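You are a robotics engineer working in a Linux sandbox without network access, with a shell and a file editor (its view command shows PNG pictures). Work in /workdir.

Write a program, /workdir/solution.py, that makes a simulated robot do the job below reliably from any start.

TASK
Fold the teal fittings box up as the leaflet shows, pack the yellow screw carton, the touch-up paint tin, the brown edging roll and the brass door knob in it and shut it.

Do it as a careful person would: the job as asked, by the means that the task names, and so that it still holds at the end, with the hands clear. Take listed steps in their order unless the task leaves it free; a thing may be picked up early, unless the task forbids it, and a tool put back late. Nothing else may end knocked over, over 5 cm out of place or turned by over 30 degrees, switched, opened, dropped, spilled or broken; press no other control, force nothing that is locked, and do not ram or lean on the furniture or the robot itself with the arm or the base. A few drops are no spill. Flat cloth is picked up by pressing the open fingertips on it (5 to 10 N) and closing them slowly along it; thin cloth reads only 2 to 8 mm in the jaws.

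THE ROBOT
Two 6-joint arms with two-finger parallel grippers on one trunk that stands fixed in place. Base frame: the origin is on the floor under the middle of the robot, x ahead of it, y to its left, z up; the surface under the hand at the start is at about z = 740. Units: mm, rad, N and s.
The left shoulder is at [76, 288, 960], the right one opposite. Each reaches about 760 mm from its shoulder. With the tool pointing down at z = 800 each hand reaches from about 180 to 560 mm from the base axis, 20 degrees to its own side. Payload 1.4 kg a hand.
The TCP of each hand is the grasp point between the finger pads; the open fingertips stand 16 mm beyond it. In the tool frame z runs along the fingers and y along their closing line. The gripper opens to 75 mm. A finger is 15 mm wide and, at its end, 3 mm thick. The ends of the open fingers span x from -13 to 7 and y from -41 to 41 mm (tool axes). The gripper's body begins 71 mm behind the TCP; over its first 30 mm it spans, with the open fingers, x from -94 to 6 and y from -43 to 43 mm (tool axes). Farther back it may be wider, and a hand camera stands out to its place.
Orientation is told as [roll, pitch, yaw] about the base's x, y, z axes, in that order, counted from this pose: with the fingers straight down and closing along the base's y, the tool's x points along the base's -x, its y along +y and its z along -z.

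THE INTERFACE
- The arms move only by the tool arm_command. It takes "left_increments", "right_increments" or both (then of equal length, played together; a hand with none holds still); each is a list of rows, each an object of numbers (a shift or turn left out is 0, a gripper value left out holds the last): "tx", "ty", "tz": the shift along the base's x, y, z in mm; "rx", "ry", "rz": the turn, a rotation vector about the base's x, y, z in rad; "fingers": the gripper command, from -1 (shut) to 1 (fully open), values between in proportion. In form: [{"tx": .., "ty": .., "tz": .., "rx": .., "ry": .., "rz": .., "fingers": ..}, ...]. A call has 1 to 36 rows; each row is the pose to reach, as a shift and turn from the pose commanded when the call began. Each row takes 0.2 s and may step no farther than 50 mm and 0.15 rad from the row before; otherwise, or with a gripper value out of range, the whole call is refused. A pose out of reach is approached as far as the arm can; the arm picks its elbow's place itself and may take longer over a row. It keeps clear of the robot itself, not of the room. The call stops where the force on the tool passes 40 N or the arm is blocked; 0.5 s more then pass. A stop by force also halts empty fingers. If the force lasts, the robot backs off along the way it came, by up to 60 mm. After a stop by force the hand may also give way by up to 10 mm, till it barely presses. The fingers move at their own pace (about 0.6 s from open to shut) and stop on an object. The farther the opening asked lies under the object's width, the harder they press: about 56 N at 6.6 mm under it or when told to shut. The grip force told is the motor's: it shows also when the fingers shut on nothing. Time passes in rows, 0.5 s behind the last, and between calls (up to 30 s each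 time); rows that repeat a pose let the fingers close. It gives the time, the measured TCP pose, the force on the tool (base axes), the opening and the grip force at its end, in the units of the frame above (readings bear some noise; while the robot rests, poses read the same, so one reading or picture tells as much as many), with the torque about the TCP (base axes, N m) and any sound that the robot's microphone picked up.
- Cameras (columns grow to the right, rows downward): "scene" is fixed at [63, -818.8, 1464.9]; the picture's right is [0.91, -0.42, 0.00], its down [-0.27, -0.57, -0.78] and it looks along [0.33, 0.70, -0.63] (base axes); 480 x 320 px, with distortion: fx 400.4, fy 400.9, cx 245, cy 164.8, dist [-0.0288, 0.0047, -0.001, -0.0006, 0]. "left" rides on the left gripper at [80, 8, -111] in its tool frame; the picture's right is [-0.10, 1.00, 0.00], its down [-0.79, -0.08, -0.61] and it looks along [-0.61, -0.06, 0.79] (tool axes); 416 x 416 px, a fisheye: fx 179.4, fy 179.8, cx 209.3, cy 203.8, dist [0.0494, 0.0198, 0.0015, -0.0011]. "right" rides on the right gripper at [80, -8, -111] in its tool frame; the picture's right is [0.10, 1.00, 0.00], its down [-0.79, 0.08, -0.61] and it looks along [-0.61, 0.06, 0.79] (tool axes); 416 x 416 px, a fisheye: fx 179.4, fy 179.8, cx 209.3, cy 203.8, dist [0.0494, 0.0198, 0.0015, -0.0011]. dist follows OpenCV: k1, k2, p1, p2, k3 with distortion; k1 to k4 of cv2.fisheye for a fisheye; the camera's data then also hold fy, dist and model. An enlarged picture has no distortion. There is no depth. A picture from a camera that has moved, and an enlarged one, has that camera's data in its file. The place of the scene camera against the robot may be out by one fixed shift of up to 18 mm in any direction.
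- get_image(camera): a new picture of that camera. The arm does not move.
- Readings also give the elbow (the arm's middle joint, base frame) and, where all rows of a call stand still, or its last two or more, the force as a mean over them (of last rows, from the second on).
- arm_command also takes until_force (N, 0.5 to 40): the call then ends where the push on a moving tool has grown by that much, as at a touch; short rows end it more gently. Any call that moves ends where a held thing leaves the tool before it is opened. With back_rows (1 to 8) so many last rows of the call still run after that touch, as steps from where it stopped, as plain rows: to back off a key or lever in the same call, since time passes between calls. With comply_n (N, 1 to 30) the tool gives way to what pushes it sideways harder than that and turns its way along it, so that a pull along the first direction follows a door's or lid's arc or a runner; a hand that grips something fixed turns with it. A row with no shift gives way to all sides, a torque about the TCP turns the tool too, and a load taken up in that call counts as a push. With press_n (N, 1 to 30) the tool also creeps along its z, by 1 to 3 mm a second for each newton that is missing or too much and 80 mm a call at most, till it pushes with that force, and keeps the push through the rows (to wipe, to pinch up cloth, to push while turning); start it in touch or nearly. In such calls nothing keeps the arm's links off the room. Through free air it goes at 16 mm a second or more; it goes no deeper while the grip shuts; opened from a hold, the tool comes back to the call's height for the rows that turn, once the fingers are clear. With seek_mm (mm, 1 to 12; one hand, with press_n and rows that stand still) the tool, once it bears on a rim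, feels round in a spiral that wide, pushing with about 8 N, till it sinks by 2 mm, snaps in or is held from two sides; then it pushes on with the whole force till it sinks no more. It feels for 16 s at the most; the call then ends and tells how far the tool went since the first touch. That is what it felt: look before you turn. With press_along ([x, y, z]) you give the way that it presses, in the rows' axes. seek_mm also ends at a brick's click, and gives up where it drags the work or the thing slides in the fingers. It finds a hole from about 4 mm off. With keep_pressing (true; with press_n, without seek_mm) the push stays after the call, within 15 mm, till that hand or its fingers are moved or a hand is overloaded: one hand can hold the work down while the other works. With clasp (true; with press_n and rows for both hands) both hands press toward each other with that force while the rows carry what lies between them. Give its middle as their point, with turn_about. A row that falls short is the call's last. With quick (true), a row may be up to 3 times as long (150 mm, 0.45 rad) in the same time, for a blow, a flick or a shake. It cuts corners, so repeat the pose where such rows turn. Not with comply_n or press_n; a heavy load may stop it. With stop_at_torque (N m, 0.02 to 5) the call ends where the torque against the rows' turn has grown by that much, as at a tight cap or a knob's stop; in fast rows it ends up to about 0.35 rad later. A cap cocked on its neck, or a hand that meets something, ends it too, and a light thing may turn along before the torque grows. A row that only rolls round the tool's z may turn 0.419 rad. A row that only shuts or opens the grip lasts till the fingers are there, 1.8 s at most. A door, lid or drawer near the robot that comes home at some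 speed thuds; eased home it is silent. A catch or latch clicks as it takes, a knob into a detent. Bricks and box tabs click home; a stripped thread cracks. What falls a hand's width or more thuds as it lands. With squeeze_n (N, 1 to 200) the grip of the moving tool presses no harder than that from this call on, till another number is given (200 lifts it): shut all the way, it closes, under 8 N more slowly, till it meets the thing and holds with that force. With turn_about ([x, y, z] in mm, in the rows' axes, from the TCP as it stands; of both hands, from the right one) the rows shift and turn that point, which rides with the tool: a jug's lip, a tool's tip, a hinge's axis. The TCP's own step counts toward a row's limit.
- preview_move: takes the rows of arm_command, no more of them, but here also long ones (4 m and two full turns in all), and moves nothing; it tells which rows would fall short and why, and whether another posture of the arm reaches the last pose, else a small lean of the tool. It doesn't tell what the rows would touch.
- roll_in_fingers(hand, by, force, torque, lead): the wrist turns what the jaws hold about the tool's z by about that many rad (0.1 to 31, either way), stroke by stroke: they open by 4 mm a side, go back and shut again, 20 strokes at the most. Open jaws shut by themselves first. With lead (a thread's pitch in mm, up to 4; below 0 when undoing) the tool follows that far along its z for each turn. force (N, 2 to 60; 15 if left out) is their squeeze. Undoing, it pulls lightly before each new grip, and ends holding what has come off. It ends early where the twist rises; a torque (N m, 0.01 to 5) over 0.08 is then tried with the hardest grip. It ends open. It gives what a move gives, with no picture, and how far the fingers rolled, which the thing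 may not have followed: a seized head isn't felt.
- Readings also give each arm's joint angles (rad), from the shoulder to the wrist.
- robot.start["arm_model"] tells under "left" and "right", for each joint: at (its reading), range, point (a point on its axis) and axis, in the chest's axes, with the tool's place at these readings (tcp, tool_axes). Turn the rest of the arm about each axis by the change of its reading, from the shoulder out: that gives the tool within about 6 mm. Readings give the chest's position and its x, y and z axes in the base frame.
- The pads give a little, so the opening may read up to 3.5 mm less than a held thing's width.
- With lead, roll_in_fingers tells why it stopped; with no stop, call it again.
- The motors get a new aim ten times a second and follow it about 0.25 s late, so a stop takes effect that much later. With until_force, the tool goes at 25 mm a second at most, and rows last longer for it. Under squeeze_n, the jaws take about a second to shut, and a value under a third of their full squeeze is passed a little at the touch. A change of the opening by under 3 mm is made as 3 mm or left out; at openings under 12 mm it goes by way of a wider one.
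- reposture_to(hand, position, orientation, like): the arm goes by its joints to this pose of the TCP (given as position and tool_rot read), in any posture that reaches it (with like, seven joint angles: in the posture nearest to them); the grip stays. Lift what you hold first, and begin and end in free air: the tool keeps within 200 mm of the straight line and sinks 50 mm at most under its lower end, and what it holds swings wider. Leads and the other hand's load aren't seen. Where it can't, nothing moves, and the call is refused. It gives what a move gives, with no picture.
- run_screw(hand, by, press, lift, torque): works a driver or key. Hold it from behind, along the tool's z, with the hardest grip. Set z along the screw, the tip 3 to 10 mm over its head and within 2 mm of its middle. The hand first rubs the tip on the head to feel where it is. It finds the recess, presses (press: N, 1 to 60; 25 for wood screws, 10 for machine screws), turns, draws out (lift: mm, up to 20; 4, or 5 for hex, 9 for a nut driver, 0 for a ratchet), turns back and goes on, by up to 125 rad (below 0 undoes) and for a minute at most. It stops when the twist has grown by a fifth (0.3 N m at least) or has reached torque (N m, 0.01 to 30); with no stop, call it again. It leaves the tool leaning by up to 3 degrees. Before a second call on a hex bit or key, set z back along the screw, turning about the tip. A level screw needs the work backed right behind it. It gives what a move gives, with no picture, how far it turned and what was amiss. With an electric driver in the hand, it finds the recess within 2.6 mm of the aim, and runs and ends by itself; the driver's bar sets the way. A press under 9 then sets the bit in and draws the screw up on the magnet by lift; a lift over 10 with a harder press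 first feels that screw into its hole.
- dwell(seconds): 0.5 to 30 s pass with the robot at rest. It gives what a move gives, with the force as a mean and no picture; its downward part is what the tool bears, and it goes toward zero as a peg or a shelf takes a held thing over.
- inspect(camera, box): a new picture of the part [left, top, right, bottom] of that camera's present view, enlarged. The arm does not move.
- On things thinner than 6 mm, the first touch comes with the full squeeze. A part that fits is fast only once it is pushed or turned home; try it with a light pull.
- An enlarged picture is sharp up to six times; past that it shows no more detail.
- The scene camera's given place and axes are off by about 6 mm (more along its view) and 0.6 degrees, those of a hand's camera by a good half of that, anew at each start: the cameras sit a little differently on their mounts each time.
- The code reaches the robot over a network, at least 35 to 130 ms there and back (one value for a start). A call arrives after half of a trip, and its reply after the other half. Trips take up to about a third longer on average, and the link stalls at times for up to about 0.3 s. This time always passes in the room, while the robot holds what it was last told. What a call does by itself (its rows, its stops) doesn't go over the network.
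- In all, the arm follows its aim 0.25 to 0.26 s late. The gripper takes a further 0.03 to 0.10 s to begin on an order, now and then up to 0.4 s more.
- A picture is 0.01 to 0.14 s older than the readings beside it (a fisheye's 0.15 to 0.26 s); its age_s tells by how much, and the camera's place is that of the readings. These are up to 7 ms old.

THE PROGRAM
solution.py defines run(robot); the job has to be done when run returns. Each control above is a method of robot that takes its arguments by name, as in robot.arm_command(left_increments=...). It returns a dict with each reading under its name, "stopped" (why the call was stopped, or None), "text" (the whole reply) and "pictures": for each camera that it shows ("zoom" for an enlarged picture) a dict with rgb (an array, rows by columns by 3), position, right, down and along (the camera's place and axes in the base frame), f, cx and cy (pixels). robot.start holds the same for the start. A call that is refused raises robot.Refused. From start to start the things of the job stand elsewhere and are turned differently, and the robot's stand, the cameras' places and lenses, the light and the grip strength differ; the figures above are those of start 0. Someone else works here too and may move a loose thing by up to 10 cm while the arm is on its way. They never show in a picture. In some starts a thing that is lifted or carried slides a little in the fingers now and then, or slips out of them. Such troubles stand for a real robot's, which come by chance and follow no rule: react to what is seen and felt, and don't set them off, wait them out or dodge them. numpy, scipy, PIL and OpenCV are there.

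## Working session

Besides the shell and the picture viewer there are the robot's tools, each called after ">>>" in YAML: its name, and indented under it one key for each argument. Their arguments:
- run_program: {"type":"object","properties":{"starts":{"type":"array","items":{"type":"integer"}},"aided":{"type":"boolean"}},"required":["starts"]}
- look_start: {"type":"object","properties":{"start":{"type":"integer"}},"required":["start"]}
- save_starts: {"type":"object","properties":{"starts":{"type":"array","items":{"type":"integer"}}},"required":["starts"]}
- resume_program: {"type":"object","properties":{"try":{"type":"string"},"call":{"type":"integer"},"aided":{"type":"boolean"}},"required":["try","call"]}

Start 0 reads:
t: 0.0
left_position: [325.6, 82.1, 953.5]
left_tool_rot: [-0.009, -0.009, -0.002]
left_contact_force: [0.7, 0.1, -0.2]
left_moment: [-0.01, 0.01, 0.01]
left_gripper_width: 75.0
left_gripper_force: 0.1
left_joint angles: [0.613, 0.403, 0.0, 1.442, 1.285, 1.569, 0.613]
left_elbow: [160.9, 229.1, 1202.9]
right_position: [293.6, -156.9, 991.1]
right_tool_rot: [0.01, 0.0, 0.004]
right_contact_force: [0.2, -0.9, -0.1]
right_moment: [0.01, 0.02, -0.02]
right_gripper_width: 75.0
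right_gripper_force: 0.2
right_joint angles: [0.471, 0.148, 0.0, 1.621, 1.367, 1.562, 0.468]
right_elbow: [113.2, -273.1, 1221.0]
chest position: [0.0, -0.1, 959.8]
chest axes: [[1.0, 0.0, 0.0], [0.0, 1.0, 0.0], [0.0, 0.0, 1.0]]
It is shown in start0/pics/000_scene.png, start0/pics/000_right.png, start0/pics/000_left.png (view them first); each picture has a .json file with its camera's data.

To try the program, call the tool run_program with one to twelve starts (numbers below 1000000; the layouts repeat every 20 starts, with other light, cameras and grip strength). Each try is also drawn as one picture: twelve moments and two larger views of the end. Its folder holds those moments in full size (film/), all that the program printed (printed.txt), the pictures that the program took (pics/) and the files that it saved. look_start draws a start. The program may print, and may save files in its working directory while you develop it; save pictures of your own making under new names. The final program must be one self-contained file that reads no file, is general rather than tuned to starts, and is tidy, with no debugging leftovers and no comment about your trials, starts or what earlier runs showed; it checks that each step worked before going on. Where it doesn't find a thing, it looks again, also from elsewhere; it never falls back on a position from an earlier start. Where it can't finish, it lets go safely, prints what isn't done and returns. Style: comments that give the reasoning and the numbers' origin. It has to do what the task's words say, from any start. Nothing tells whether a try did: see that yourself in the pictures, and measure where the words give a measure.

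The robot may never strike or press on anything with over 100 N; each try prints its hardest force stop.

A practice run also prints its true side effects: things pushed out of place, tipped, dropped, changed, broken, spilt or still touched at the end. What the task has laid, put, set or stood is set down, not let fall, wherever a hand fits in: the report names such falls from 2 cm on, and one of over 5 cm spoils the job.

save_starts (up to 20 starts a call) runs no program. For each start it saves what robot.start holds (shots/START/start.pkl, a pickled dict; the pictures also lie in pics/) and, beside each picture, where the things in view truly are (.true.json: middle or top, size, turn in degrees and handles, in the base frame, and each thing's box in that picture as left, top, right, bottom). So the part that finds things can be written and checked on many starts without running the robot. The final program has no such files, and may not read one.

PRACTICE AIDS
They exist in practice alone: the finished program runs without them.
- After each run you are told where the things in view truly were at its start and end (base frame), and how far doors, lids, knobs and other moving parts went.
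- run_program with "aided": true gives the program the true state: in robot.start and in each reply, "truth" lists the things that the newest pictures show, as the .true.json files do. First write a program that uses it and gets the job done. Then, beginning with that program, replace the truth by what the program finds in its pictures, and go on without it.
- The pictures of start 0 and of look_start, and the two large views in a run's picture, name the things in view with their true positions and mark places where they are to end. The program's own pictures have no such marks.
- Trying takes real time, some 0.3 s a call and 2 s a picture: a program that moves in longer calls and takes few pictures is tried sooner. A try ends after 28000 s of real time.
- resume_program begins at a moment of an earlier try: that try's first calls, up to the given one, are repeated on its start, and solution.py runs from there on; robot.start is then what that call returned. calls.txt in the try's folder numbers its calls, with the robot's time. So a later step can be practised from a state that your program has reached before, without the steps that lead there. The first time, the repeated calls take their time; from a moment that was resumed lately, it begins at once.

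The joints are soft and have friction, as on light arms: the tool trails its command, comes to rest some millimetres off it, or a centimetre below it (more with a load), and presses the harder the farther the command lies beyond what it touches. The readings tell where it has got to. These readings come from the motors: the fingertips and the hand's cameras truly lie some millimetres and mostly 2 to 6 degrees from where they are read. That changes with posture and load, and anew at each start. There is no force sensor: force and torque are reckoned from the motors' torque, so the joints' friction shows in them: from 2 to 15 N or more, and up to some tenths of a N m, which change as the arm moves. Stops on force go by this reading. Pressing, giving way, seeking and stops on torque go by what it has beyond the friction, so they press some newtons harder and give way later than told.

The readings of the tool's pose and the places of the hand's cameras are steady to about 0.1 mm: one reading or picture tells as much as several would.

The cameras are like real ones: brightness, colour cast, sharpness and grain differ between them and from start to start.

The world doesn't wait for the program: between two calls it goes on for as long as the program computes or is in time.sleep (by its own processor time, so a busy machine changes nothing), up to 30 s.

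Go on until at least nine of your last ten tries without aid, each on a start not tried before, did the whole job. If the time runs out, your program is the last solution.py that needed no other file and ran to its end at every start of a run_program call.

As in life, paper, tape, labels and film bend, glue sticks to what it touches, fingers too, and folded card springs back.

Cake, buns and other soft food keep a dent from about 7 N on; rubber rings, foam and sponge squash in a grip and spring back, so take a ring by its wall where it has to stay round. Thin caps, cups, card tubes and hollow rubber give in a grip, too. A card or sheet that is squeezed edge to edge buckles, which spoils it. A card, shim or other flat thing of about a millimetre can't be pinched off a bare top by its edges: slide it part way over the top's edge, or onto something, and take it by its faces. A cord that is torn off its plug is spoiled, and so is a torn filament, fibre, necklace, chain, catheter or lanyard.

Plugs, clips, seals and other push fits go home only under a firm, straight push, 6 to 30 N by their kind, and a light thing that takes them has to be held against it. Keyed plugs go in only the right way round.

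```bash
cd /workdir; ls -laR . | head -50; cat start0/pics/*.json; nproc; free -g; python3 -V
```

```text
.:
total 16
drwxr-xr-x  4 agent agent 4096 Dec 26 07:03 .
drwxr-xr-x 22 root  root  4096 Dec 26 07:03 ..
drwxr-xr-x  2 agent agent 4096 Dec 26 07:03 pics
drwxr-xr-x  3 agent agent 4096 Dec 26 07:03 start0

./pics:
total 8
drwxr-xr-x 2 agent agent 4096 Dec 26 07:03 .
drwxr-xr-x 4 agent agent 4096 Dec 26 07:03 ..

./start0:
total 12
drwxr-xr-x 3 agent agent 4096 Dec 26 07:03 .
drwxr-xr-x 4 agent agent 4096 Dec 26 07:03 ..
drwxr-xr-x 2 agent agent 4096 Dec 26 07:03 pics

./start0/pics:
total 760
drwxr-xr-x 2 agent agent   4096 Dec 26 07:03 .
drwxr-xr-x 3 agent agent   4096 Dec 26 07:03 ..
-rw-r--r-- 1 agent agent    272 Jan  1  1970 000_left.json
-rw-r--r-- 1 agent agent 275671 Jan  1  1970 000_left.png
-rw-r--r-- 1 agent agent    273 Jan  1  1970 000_right.json
-rw-r--r-- 1 agent agent 240359 Jan  1  1970 000_right.png
-rw-r--r-- 1 agent agent    273 Jan  1  1970 000_scene.json
-rw-r--r-- 1 agent agent 234617 Jan  1  1970 000_scene.png
{"position": [244.7, 90.8, 1063.6], "right": [0.0972, 0.9953, -0.0058], "down": [0.7808, -0.0726, 0.6206], "along": [0.6173, -0.0649, -0.784], "f": 179.4, "cx": 209.3, "cy": 203.8, "fy": 179.8, "dist": [0.0494, 0.0198, 0.0015, -0.0011], "model": "fisheye", "age_s": 0.198}{"position": [213.9, -166.4, 1100.6], "right": [-0.1021, 0.9947, 0.0117], "down": [0.7865, 0.0736, 0.6132], "along": [0.6091, 0.0718, -0.7898], "f": 179.4, "cx": 209.3, "cy": 203.8, "fy": 179.8, "dist": [0.0494, 0.0198, 0.0015, -0.0011], "model": "fisheye", "age_s": 0.211}{"position": [63.0, -818.8, 1464.9], "right": [0.9052, -0.425, 0.0], "down": [-0.2676, -0.5698, -0.777], "along": [0.3302, 0.7033, -0.6295], "f": 400.4, "cx": 245.0, "cy": 164.8, "fy": 400.9, "dist": [-0.0288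, 0.0047, -0.001, -0.0006, 0], "model": "radial", "age_s": 0.099}2
               total        used        free      shared  buff/cache   available
Mem:               3           0           3           0           0           3
Swap:              0           0           0
Python 3.13.15
```

View /workdir/start0/pics/000_scene.png

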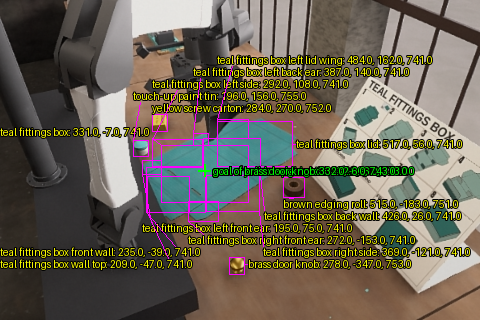

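View /workdir/start0/pics/000_right.png

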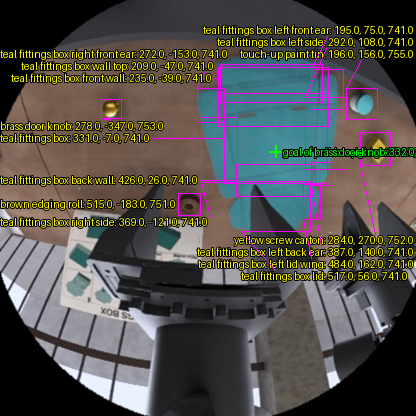

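View /workdir/start0/pics/000_left.png

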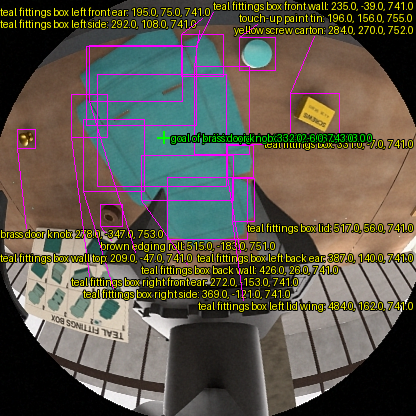

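>>> save_starts:
  starts: [0,1,2,3,4,5,6,7,8,9,10,11,12,13,14,15,16,17,18,19]

```text
shots/0: start.pkl, pics/000_scene.true.json, pics/000_right.true.json, pics/000_left.true.json
shots/1: start.pkl, pics/000_scene.true.json, pics/000_right.true.json, pics/000_left.true.json
shots/2: start.pkl, pics/000_scene.true.json, pics/000_right.true.json, pics/000_left.true.json
shots/3: start.pkl, pics/000_scene.true.json, pics/000_right.true.json, pics/000_left.true.json
shots/4: start.pkl, pics/000_scene.true.json, pics/000_right.true.json, pics/000_left.true.json
shots/5: start.pkl, pics/000_scene.true.json, pics/000_right.true.json, pics/000_left.true.json
shots/6: start.pkl, pics/000_scene.true.json, pics/000_right.true.json, pics/000_left.true.json
shots/7: start.pkl, pics/000_scene.true.json, pics/000_right.true.json, pics/000_left.true.json
shots/8: start.pkl, pics/000_scene.true.json, pics/000_right.true.json, pics/000_left.true.json
shots/9: start.pkl, pics/000_scene.true.json, pics/000_right.true.json, pics/000_left.true.json
shots/10: start.pkl, pics/000_scene.true.json, pics/000_right.true.json, pics/000_left.true.json
shots/11: start.pkl, pics/000_scene.true.json, pics/000_right.true.json, pics/000_left.true.json
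shots/12: start.pkl, pics/000_scene.true.json, pics/000_right.true.json, pics/000_left.true.json
shots/13: start.pkl, pics/000_scene.true.json, pics/000_right.true.json, pics/000_left.true.json
shots/14: start.pkl, pics/000_scene.true.json, pics/000_right.true.json, pics/000_left.true.json
shots/15: start.pkl, pics/000_scene.true.json, pics/000_right.true.json, pics/000_left.true.json
shots/16: start.pkl, pics/000_scene.true.json, pics/000_right.true.json, pics/000_left.true.json
shots/17: start.pkl, pics/000_scene.true.json, pics/000_right.true.json, pics/000_left.true.json
shots/18: start.pkl, pics/000_scene.true.json, pics/000_right.true.json, pics/000_left.true.json
shots/19: start.pkl, pics/000_scene.true.json, pics/000_right.true.json, pics/000_left.true.json
```

>>> look_start:
  start: 1

```text
t: 0.0
left_position: [326.9, 68.0, 953.8]
left_tool_rot: [-0.023, -0.007, -0.003]
left_contact_force: [-0.3, 0.1, 0.4]
left_moment: [-0.01, -0.01, -0.02]
left_gripper_width: 75.0
left_gripper_force: 0.0
left_joint angles: [0.635, 0.436, 0.0, 1.396, 1.292, 1.557, 0.632]
left_elbow: [166.0, 222.0, 1199.3]
right_position: [282.7, -175.0, 995.2]
right_tool_rot: [0.005, 0.007, 0.001]
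right_contact_force: [0.0, -0.1, -0.3]
right_moment: [0.0, -0.01, 0.02]
right_gripper_width: 75.0
right_gripper_force: 0.1
right_joint angles: [0.435, 0.089, 0.0, 1.672, 1.384, 1.562, 0.433]
right_elbow: [100.0, -281.8, 1223.1]
chest position: [-0.1, -0.1, 960.0]
chest axes: [[1.0, 0.0, 0.0], [0.0, 1.0, 0.0], [0.0, 0.0, 1.0]]
pictures: runs/002_start1/pics/000_scene.png, runs/002_start1/pics/000_right.png, runs/002_start1/pics/000_left.png
```

```bash
cd /workdir; ls shots/0 shots/0/pics; cat shots/0/pics/000_scene.true.json; echo; python3 -c "
import pickle
s=pickle.load(open('shots/0/start.pkl','rb'))
for k,v in s.items():
    if k!='pictures': print(k,':',v)
for k,v in s['pictures'].items():
    print(k,{a:(b if a!='rgb' else b.shape) for a,b in v.items()})
"; pip list 2>/dev/null
```

```text
shots/0:
pics
start.pkl

shots/0/pics:
000_left.json
000_left.png
000_left.true.json
000_right.json
000_right.png
000_right.true.json
000_scene.json
000_scene.png
000_scene.true.json
{"time_s": 0.0, "things": [{"name": "teal fittings box", "centre": [331.0, -7.0, 741.0], "size": [193.0, 153.0, 3.0], "yaw": -71.0, "tilt": 0, "foot_top_z": [740.0, 743.0], "box": [161, 145, 248, 202]}, {"name": "yellow screw carton", "centre": [284.0, 270.0, 752.0], "size": [62.0, 42.0, 24.0], "yaw": -108.0, "tilt": 0, "foot_top_z": [740.0, 764.0], "box": [152, 114, 167, 131]}, {"name": "teal fittings box inside", "top": [332.0, -6.0, 743.0], "size": [166.0, 116.0], "yaw": -71.0}, {"name": "touch-up paint tin", "centre": [196.0, 156.0, 755.0], "size": [42.0, 42.0, 30.0], "yaw": -155.0, "tilt": 0, "foot_top_z": [740.0, 770.0], "box": [133, 140, 148, 156]}, {"name": "brown edging roll", "centre": [515.0, -183.0, 751.0], "size": [54.0, 54.0, 22.0], "yaw": -89.0, "tilt": 0, "foot_top_z": [740.0, 762.0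], "box": [283, 177, 304, 197]}, {"name": "brass door knob", "centre": [278.0, -347.0, 753.0], "size": [32.0, 32.0, 26.0], "yaw": 77.0, "tilt": 0, "foot_top_z": [740.0, 766.0], "box": [229, 257, 244, 274]}, {"name": "teal fittings box left side", "centre": [292.0, 108.0, 741.0], "moves": "turns", "axis": [0.95, 0.32, 0.0], "pivot": [300.0, 85.0, 741.0], "now": 0.0, "shut_open": [90.0, 0.0], "box": [152, 139, 202, 166]}, {"name": "teal fittings box left back ear", "centre": [387.0, 140.0, 741.0], "handles": [[410.0, 137.0, 741.0]], "moves": "turns", "axis": [0.32, -0.95, 0.0], "pivot": [361.0, 132.0, 741.0], "now": 0.0, "shut_open": [90.0, 0.0], "box": [193, 133, 208, 145]}, {"name": "teal fittings box back wall", "centre": [426.0, 26.0, 741.0], "moves": "turns", "axis": [0.32, -0.95, 0.0], "pivot": [403.0, 18.0, 741.0], "now": -0.0, "shut_open": [90.0, 0.0], "box": [203, 138, 260, 175]}, {"name": "teal fittings box left front ear", "centre": [195.0, 75.0, 741.0], "handles": [[177.0, 58.0, 741.0]], "moves": "turns", "axis": [-0.32, 0.95, 0.0], "pivot": [223.0, 85.0, 741.0], "now": -0.0, "shut_open": [90.0, 0.0], "box": [142, 160, 161, 174]}, {"name": "teal fittings box right front ear", "centre": [272.0, -153.0, 741.0], "handles": [[249.0, -157.0, 741.0]], "moves": "turns", "axis": [-0.32, 0.95, 0.0], "pivot": [300.0, -145.0, 741.0], "now": -0.0, "shut_open": [90.0, 0.0], "box": [188, 201, 218, 221]}, {"name": "teal fittings box front wall", "centre": [235.0, -39.0, 741.0], "moves": "turns", "axis": [-0.32, 0.95, 0.0], "pivot": [258.0, -31.0, 741.0], "now": -0.0, "shut_open": [90.0, 0.0], "box": [146, 167, 205, 212]}, {"name": "teal fittings box right side", "centre": [369.0, -121.0, 741.0], "moves": "turns", "axis": [-0.95, -0.32, 0.0], "pivot": [362.0, -98.0, 741.0], "now":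 0.0, "shut_open": [90.0, 0.0], "box": [206, 175, 259, 211]}, {"name": "teal fittings box wall top", "centre": [209.0, -47.0, 741.0], "moves": "turns", "axis": [-0.32, 0.95, 0.0], "pivot": [213.0, -46.0, 741.0], "now": -0.0, "shut_open": [90.0, 0.0], "box": [147, 176, 189, 212]}, {"name": "teal fittings box left lid wing", "centre": [484.0, 162.0, 741.0], "handles": [[490.0, 178.0, 741.0]], "moves": "turns", "axis": [0.95, 0.32, 0.0], "pivot": [487.0, 143.0, 741.0], "now": 0.0, "shut_open": [90.0, 0.0], "box": [217, 119, 248, 138]}, {"name": "teal fittings box lid", "centre": [517.0, 56.0, 741.0], "moves": "turns", "axis": [0.32, -0.95, 0.0], "pivot": [449.0, 33.0, 741.0], "now": 0.0, "shut_open": [90.0, 0.0], "box": [217, 121, 292, 166]}]}
stopped : None
text : t: 0.0
left_position: [325.6, 82.1, 953.5]
left_tool_rot: [-0.009, -0.009, -0.002]
left_contact_force: [0.7, 0.1, -0.2]
left_moment: [-0.01, 0.01, 0.01]
left_gripper_width: 75.0
left_gripper_force: 0.1
left_joint angles: [0.613, 0.403, 0.0, 1.442, 1.285, 1.569, 0.613]
left_elbow: [160.9, 229.1, 1202.9]
right_position: [293.6, -156.9, 991.1]
right_tool_rot: [0.01, 0.0, 0.004]
right_contact_force: [0.2, -0.9, -0.1]
right_moment: [0.01, 0.02, -0.02]
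right_gripper_width: 75.0
right_gripper_force: 0.2
right_joint angles: [0.471, 0.148, 0.0, 1.621, 1.367, 1.562, 0.468]
right_elbow: [113.2, -273.1, 1221.0]
chest position: [0.0, -0.1, 959.8]
chest axes: [[1.0, 0.0, 0.0], [0.0, 1.0, 0.0], [0.0, 0.0, 1.0]]
t : 0.0
left_position : [325.6, 82.1, 953.5]
left_tool_rot : [-0.009, -0.009, -0.002]
left_contact_force : [0.7, 0.1, -0.2]
left_moment : [-0.01, 0.01, 0.01]
left_gripper_width : 75.0
left_gripper_force : 0.1
left_joint angles : [0.613, 0.403, 0.0, 1.442, 1.285, 1.569, 0.613]
left_elbow : [160.9, 229.1, 1202.9]
right_position : [293.6, -156.9, 991.1]
right_tool_rot : [0.01, 0.0, 0.004]
right_contact_force : [0.2, -0.9, -0.1]
right_moment : [0.01, 0.02, -0.02]
right_gripper_width : 75.0
right_gripper_force : 0.2
right_joint angles : [0.471, 0.148, 0.0, 1.621, 1.367, 1.562, 0.468]
right_elbow : [113.2, -273.1, 1221.0]
chest position : [0.0, -0.1, 959.8]
chest axes : [[1.0, 0.0, 0.0], [0.0, 1.0, 0.0], [0.0, 0.0, 1.0]]
arm_model : {'left': {'at': [0.61313, 0.403, 0.0, 1.44182, 1.28456, 1.56957, 0.61191], 'range': [[-2.58309, 3.01942], [-1.53589, 2.05949], [0.0, 0.0], [0.03491, 3.05433], [-1.53589, 1.53589], [0.03491, 3.10669], [-2.05949, 2.05949]], 'point': [[60.0, 300.0, -40.9], [76.3, 288.5, 0.0], [76.3, 288.5, 0.0], [161.0, 228.9, 242.8], [367.2, 83.8, 234.3], [400.3, 60.6, 160.8], [368.3, 83.1, 125.0]], 'axis': [[0.0, 0.0, -1.0], [0.5754, 0.8179, 0.0], [0.0, 0.0, 0.0], [0.5754, 0.8179, 0.0], [0.5754, 0.8179, 0.0], [0.8178, -0.5754, 0.0123], [-0.0093, 0.0081, 0.9999]], 'slides': [False, False, False, False, False, False, False], 'tcp': [325.5, 82.0, -6.4], 'tool_axes': [[-1.0, 0.0012, -0.0094], [0.0012, 1.0, -0.0081], [0.0093, -0.0081, -0.9999]]}, 'right': {'at': [0.47124, 0.14888, 0.0, 1.62193, 1.36659, 1.56137, 0.46827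], 'range': [[-2.58309, 3.01942], [-1.53589, 2.05949], [0.0, 0.0], [0.03491, 3.05433], [-1.53589, 1.53589], [0.03491, 3.10669], [-2.05949, 2.05949]], 'point': [[60.0, -300.0, -40.9], [77.8, -290.9, 0.0], [77.8, -290.9, 0.0], [112.7, -273.1, 261.1], [337.3, -158.7, 271.2], [372.7, -140.6, 197.4], [337.5, -158.2, 161.9]], 'axis': [[0.0, 0.0, 1.0], [-0.454, 0.891, 0.0], [0.0, 0.0, 0.0], [-0.454, 0.891, 0.0], [-0.454, 0.891, 0.0], [-0.891, -0.454, -0.0042], [-0.0006, 0.0104, -0.9999]], 'slides': [False, False, False, False, False, False, False], 'tcp': [293.5, -157.0, 31.0], 'tool_axes': [[-1.0, -0.0031, 0.0005], [-0.0031, 0.9999, 0.0104], [-0.0006, 0.0104, -0.9999]]}}
scene {'position': array([  63. , -818.8, 1464.9]), 'right': array([ 0.9052, -0.425 ,  0.    ]), 'down': array([-0.2676, -0.5698, -0.777 ]), 'along': array([ 0.3302,  0.7033, -0.6295]), 'f': 400.4, 'cx': 245.0, 'cy': 164.8, 'fy': 400.9, 'dist': array([-0.0288,  0.0047, -0.001 , -0.0006,  0.    ]), 'model': 'radial', 'age_s': 0.099, 'rgb': (320, 480, 3)}
right {'position': array([ 213.9, -166.4, 1100.6]), 'right': array([-0.1021,  0.9947,  0.0117]), 'down': array([0.7865, 0.0736, 0.6132]), 'along': array([ 0.6091,  0.0718, -0.7898]), 'f': 179.4, 'cx': 209.3, 'cy': 203.8, 'fy': 179.8, 'dist': array([ 0.0494,  0.0198,  0.0015, -0.0011]), 'model': 'fisheye', 'age_s': 0.211, 'rgb': (416, 416, 3)}
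left {'position': array([ 244.7,   90.8, 1063.6]), 'right': array([ 0.0972,  0.9953, -0.0058]), 'down': array([ 0.7808, -0.0726,  0.6206]), 'along': array([ 0.6173, -0.0649, -0.784 ]), 'f': 179.4, 'cx': 209.3, 'cy': 203.8, 'fy': 179.8, 'dist': array([ 0.0494,  0.0198,  0.0015, -0.0011]), 'model': 'fisheye', 'age_s': 0.198, 'rgb': (416, 416, 3)}
```

View /workdir/runs/002_start1/pics/000_scene.png

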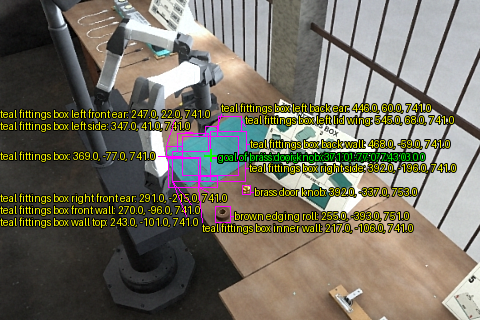

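```bash
cd /workdir; mkdir -p dev; cat > dev/summ.py <<'E'
import json,pickle,numpy as np,cv2
for s in range(20):
    th={}
    for c in ['scene','left','right']:
        for t in json.load(open(f'shots/{s}/pics/000_{c}.true.json'))['things']:
            th[t['name']]=t
    st=pickle.load(open(f'shots/{s}/start.pkl','rb'))
    b=th['teal fittings box']
    print(s,'box',b['centre'],b['size'],b['yaw'],'in',th.get('teal fittings box inside',{}).get('size'),'cam',st['pictures']['scene']['position'], st['chest position'], st['left_position'],st['right_position'])
    for n,t in th.items():
        if not n.startswith('teal'): print('     ',n,t['centre'],t['size'],t['yaw'])
ims=[cv2.imread(f'shots/{s}/pics/000_scene.png') for s in range(20)]
cv2.imwrite('dev/m_scene.png',np.vstack([np.hstack(ims[i*4:i*4+4]) for i in range(5)]))
ims=[cv2.imread(f'shots/{s}/pics/000_left.png') for s in range(20)]
cv2.imwrite('dev/m_left.png',np.vstack([np.hstack(ims[i*5:i*5+5]) for i in range(4)]))
ims=[cv2.imread(f'shots/{s}/pics/000_right.png') for s in range(20)]
cv2.imwrite('dev/m_right.png',np.vstack([np.hstack(ims[i*5:i*5+5]) for i in range(4)]))
E
python3 dev/summ.py
```

```text
0 box [331.0, -7.0, 741.0] [193.0, 153.0, 3.0] -71.0 in [166.0, 116.0] cam [  63.  -818.8 1464.9] [0.0, -0.1, 959.8] [325.6, 82.1, 953.5] [293.6, -156.9, 991.1]
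      yellow screw carton [284.0, 270.0, 752.0] [62.0, 42.0, 24.0] -108.0
      touch-up paint tin [196.0, 156.0, 755.0] [42.0, 42.0, 30.0] -155.0
      brown edging roll [515.0, -183.0, 751.0] [54.0, 54.0, 22.0] -89.0
      brass door knob [278.0, -347.0, 753.0] [32.0, 32.0, 26.0] 77.0
1 box [369.0, -77.0, 741.0] [193.0, 153.0, 3.0] -79.0 in [166.0, 116.0] cam [ -167.5 -1282.5  1996.5] [-0.1, -0.1, 960.0] [326.9, 68.0, 953.8] [282.7, -175.0, 995.2]
      yellow screw carton [437.0, 281.0, 752.0] [62.0, 42.0, 24.0] -155.0
      touch-up paint tin [462.0, 153.0, 755.0] [42.0, 42.0, 30.0] -7.0
      brown edging roll [255.0, -393.0, 751.0] [54.0, 54.0, 22.0] 119.0
      brass door knob [392.0, -337.0, 753.0] [32.0, 32.0, 26.0] 141.0
2 box [326.0, 55.0, 741.0] [193.0, 153.0, 3.0] -76.0 in [166.0, 116.0] cam [  51.4 -834.9 1231.7] [-0.0, 0.1, 959.8] [322.7, 233.3, 1006.5] [317.3, -113.2, 952.3]
      yellow screw carton [374.0, 353.0, 752.0] [62.0, 42.0, 24.0] 126.0
      touch-up paint tin [319.0, 249.0, 755.0] [42.0, 42.0, 30.0] 159.0
      brown edging roll [223.0, -197.0, 751.0] [54.0, 54.0, 22.0] -22.0
      brass door knob [489.0, -233.0, 753.0] [32.0, 32.0, 26.0] -134.0
3 box [420.0, -74.0, 741.0] [193.0, 153.0, 3.0] -81.0 in [166.0, 116.0] cam [ -109.1 -1147.7  1592.8] [-0.2, -0.0, 960.2] [291.8, 415.5, 950.4] [305.6, -249.5, 1001.5]
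      yellow screw carton [476.0, 127.0, 752.0] [62.0, 42.0, 24.0] -160.0
      touch-up paint tin [489.0, 246.0, 755.0] [42.0, 42.0, 30.0] -41.0
      brown edging roll [494.0, -368.0, 751.0] [54.0, 54.0, 22.0] 76.0
      brass door knob [341.0, -436.0, 753.0] [32.0, 32.0, 26.0] 174.0
4 box [396.0, -63.0, 741.0] [193.0, 153.0, 3.0] -72.0 in [166.0, 116.0] cam [  65.7 -959.1 1371.4] [-0.2, -0.0, 960.1] [327.9, 78.8, 953.3] [319.7, -228.4, 987.3]
      yellow screw carton [440.0, 145.0, 752.0] [62.0, 42.0, 24.0] -130.0
      touch-up paint tin [541.0, 194.0, 755.0] [42.0, 42.0, 30.0] 68.0
      brown edging roll [440.0, -240.0, 751.0] [54.0, 54.0, 22.0] -128.0
      brass door knob [253.0, -269.0, 753.0] [32.0, 32.0, 26.0] -108.0
5 box [360.0, 57.0, 741.0] [193.0, 153.0, 3.0] -90.0 in [166.0, 116.0] cam [ 312.7 -763.5 1524.3] [-0.0, -0.2, 959.9] [244.3, 486.5, 993.1] [319.5, -102.2, 952.3]
      yellow screw carton [330.0, 326.0, 752.0] [62.0, 42.0, 24.0] -164.0
      touch-up paint tin [473.0, 320.0, 755.0] [42.0, 42.0, 30.0] -33.0
      brown edging roll [525.0, -170.0, 751.0] [54.0, 54.0, 22.0] 83.0
      brass door knob [437.0, -328.0, 753.0] [32.0, 32.0, 26.0] 161.0
6 box [393.0, -29.0, 741.0] [193.0, 153.0, 3.0] -88.0 in [166.0, 116.0] cam [ -308.  -1365.1  1891.2] [0.1, 0.0, 960.0] [317.0, 101.7, 952.8] [347.1, -186.1, 951.9]
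      yellow screw carton [205.0, 227.0, 752.0] [62.0, 42.0, 24.0] 84.0
      touch-up paint tin [502.0, 207.0, 755.0] [42.0, 42.0, 30.0] 122.0
      brown edging roll [331.0, -241.0, 751.0] [54.0, 54.0, 22.0] 62.0
      brass door knob [564.0, -254.0, 753.0] [32.0, 32.0, 26.0] -107.0
7 box [341.0, 18.0, 741.0] [193.0, 153.0, 3.0] -88.0 in [166.0, 116.0] cam [ -76.6 -289.4 2098.2] [-0.1, -0.1, 960.1] [303.5, 136.8, 984.7] [310.6, -121.5, 952.8]
      yellow screw carton [373.0, 303.0, 752.0] [62.0, 42.0, 24.0] 123.0
      touch-up paint tin [558.0, 207.0, 755.0] [42.0, 42.0, 30.0] 92.0
      brown edging roll [442.0, -299.0, 751.0] [54.0, 54.0, 22.0] -145.0
      brass door knob [274.0, -196.0, 753.0] [32.0, 32.0, 26.0] 48.0
8 box [430.0, 68.0, 741.0] [193.0, 153.0, 3.0] -100.0 in [166.0, 116.0] cam [  -34.  -1288.9  1968.5] [-0.0, 0.1, 959.8] [288.6, 565.9, 954.1] [268.6, -58.2, 951.9]
      yellow screw carton [602.0, 316.0, 752.0] [62.0, 42.0, 24.0] -62.0
      touch-up paint tin [488.0, 359.0, 755.0] [42.0, 42.0, 30.0] -23.0
      brown edging roll [382.0, -269.0, 751.0] [54.0, 54.0, 22.0] -27.0
      brass door knob [345.0, -99.0, 753.0] [32.0, 32.0, 26.0] -63.0
9 box [360.0, -39.0, 741.0] [193.0, 153.0, 3.0] -99.0 in [166.0, 116.0] cam [  -78.1 -1557.3  1699.5] [-0.1, 0.2, 960.0] [255.4, 94.0, 1011.0] [322.2, -227.7, 951.7]
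      yellow screw carton [320.0, 199.0, 752.0] [62.0, 42.0, 24.0] -34.0
      touch-up paint tin [563.0, 147.0, 755.0] [42.0, 42.0, 30.0] 109.0
      brown edging roll [394.0, -245.0, 751.0] [54.0, 54.0, 22.0] -68.0
      brass door knob [381.0, -336.0, 753.0] [32.0, 32.0, 26.0] -65.0
10 box [431.0, -42.0, 741.0] [193.0, 153.0, 3.0] -97.0 in [166.0, 116.0] cam [ 211.1 -868.2 1363.8] [0.0, 0.0, 960.1] [319.7, 94.2, 952.8] [331.7, -214.4, 952.2]
      yellow screw carton [265.0, 130.0, 752.0] [62.0, 42.0, 24.0] -71.0
      touch-up paint tin [520.0, 223.0, 755.0] [42.0, 42.0, 30.0] 151.0
      brown edging roll [305.0, -261.0, 751.0] [54.0, 54.0, 22.0] -140.0
      brass door knob [456.0, -322.0, 753.0] [32.0, 32.0, 26.0] -138.0
11 box [450.0, 72.0, 741.0] [193.0, 153.0, 3.0] -102.0 in [166.0, 116.0] cam [ 316.1 -764.5 1497.1] [0.1, 0.1, 960.0] [301.8, 142.3, 1022.2] [312.4, -116.7, 953.8]
      yellow screw carton [283.0, 237.0, 752.0] [62.0, 42.0, 24.0] -150.0
      touch-up paint tin [363.0, 290.0, 755.0] [42.0, 42.0, 30.0] 109.0
      brown edging roll [418.0, -197.0, 751.0] [54.0, 54.0, 22.0] 24.0
      brass door knob [286.0, -207.0, 753.0] [32.0, 32.0, 26.0] -4.0
12 box [472.0, 91.0, 741.0] [193.0, 153.0, 3.0] -58.0 in [166.0, 116.0] cam [-334.3  775.  1730.4] [0.1, 0.1, 960.0] [283.1, 571.4, 952.9] [290.0, -421.7, 950.7]
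      yellow screw carton [470.0, 358.0, 752.0] [62.0, 42.0, 24.0] -50.0
      touch-up paint tin [559.0, 372.0, 755.0] [42.0, 42.0, 30.0] 23.0
      brown edging roll [492.0, -179.0, 751.0] [54.0, 54.0, 22.0] -29.0
      brass door knob [575.0, -147.0, 753.0] [32.0, 32.0, 26.0] -1.0
13 box [414.0, -73.0, 741.0] [193.0, 153.0, 3.0] -65.0 in [166.0, 116.0] cam [ 190.5 -934.1 1354.2] [0.0, 0.1, 960.0] [326.6, 83.6, 952.1] [316.8, -234.2, 952.0]
      yellow screw carton [353.0, 244.0, 752.0] [62.0, 42.0, 24.0] -155.0
      touch-up paint tin [451.0, 187.0, 755.0] [42.0, 42.0, 30.0] -15.0
      brown edging roll [510.0, -389.0, 751.0] [54.0, 54.0, 22.0] 10.0
      brass door knob [347.0, -271.0, 753.0] [32.0, 32.0, 26.0] 161.0
14 box [475.0, 60.0, 741.0] [193.0, 153.0, 3.0] -53.0 in [166.0, 116.0] cam [ 223.6 -575.5 1628.8] [0.0, 0.0, 960.0] [377.9, 271.6, 952.5] [282.3, -432.2, 984.9]
      yellow screw carton [522.0, 370.0, 752.0] [62.0, 42.0, 24.0] -32.0
      touch-up paint tin [366.0, 263.0, 755.0] [42.0, 42.0, 30.0] 94.0
      brown edging roll [605.0, -235.0, 751.0] [54.0, 54.0, 22.0] -82.0
      brass door knob [568.0, -104.0, 753.0] [32.0, 32.0, 26.0] -26.0
15 box [353.0, -181.0, 741.0] [193.0, 153.0, 3.0] -45.0 in [166.0, 116.0] cam [ 208.2 -928.5 1484.8] [-0.1, 0.0, 960.2] [275.1, 11.0, 954.3] [279.4, -277.9, 1016.6]
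      yellow screw carton [349.0, 58.0, 752.0] [62.0, 42.0, 24.0] 30.0
      touch-up paint tin [649.0, 149.0, 755.0] [42.0, 42.0, 30.0] 90.0
      brown edging roll [287.0, -444.0, 751.0] [54.0, 54.0, 22.0] 70.0
      brass door knob [476.0, -452.0, 753.0] [32.0, 32.0, 26.0] -157.0
16 box [442.0, 107.0, 741.0] [193.0, 153.0, 3.0] -79.0 in [166.0, 116.0] cam [ -65.   769.7 1905.1] [0.2, -0.1, 959.9] [318.8, 236.2, 993.9] [274.0, -25.2, 982.5]
      yellow screw carton [437.0, 311.0, 752.0] [62.0, 42.0, 24.0] 33.0
      touch-up paint tin [347.0, 461.0, 755.0] [42.0, 42.0, 30.0] 75.0
      brown edging roll [370.0, -259.0, 751.0] [54.0, 54.0, 22.0] 89.0
      brass door knob [504.0, -150.0, 753.0] [32.0, 32.0, 26.0] -70.0
17 box [308.0, -64.0, 741.0] [193.0, 153.0, 3.0] -117.0 in [166.0, 116.0] cam [ 151.3 -929.3 1468.9] [0.1, 0.2, 960.1] [271.0, 41.6, 952.9] [332.7, -212.2, 952.1]
      yellow screw carton [312.0, 137.0, 752.0] [62.0, 42.0, 24.0] 87.0
      touch-up paint tin [448.0, 114.0, 755.0] [42.0, 42.0, 30.0] 46.0
      brown edging roll [482.0, -363.0, 751.0] [54.0, 54.0, 22.0] 56.0
      brass door knob [413.0, -302.0, 753.0] [32.0, 32.0, 26.0] 177.0
18 box [342.0, -22.0, 741.0] [193.0, 153.0, 3.0] -94.0 in [166.0, 116.0] cam [ 309.2 -841.9 1465.2] [-0.1, -0.2, 959.9] [312.4, 121.9, 951.9] [314.7, -115.1, 973.9]
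      yellow screw carton [389.0, 285.0, 752.0] [62.0, 42.0, 24.0] 166.0
      touch-up paint tin [557.0, 237.0, 755.0] [42.0, 42.0, 30.0] 120.0
      brown edging roll [333.0, -344.0, 751.0] [54.0, 54.0, 22.0] -94.0
      brass door knob [457.0, -215.0, 753.0] [32.0, 32.0, 26.0] -121.0
19 box [397.0, -45.0, 741.0] [193.0, 153.0, 3.0] -51.0 in [166.0, 116.0] cam [ 158.4 -887.5 1437. ] [-0.0, -0.0, 960.0] [313.3, 99.2, 952.1] [284.1, -174.6, 1017.0]
      yellow screw carton [415.0, 225.0, 752.0] [62.0, 42.0, 24.0] 19.0
      touch-up paint tin [276.0, 239.0, 755.0] [42.0, 42.0, 30.0] -43.0
      brown edging roll [283.0, -301.0, 751.0] [54.0, 54.0, 22.0] 170.0
      brass door knob [456.0, -223.0, 753.0] [32.0, 32.0, 26.0] -27.0
```

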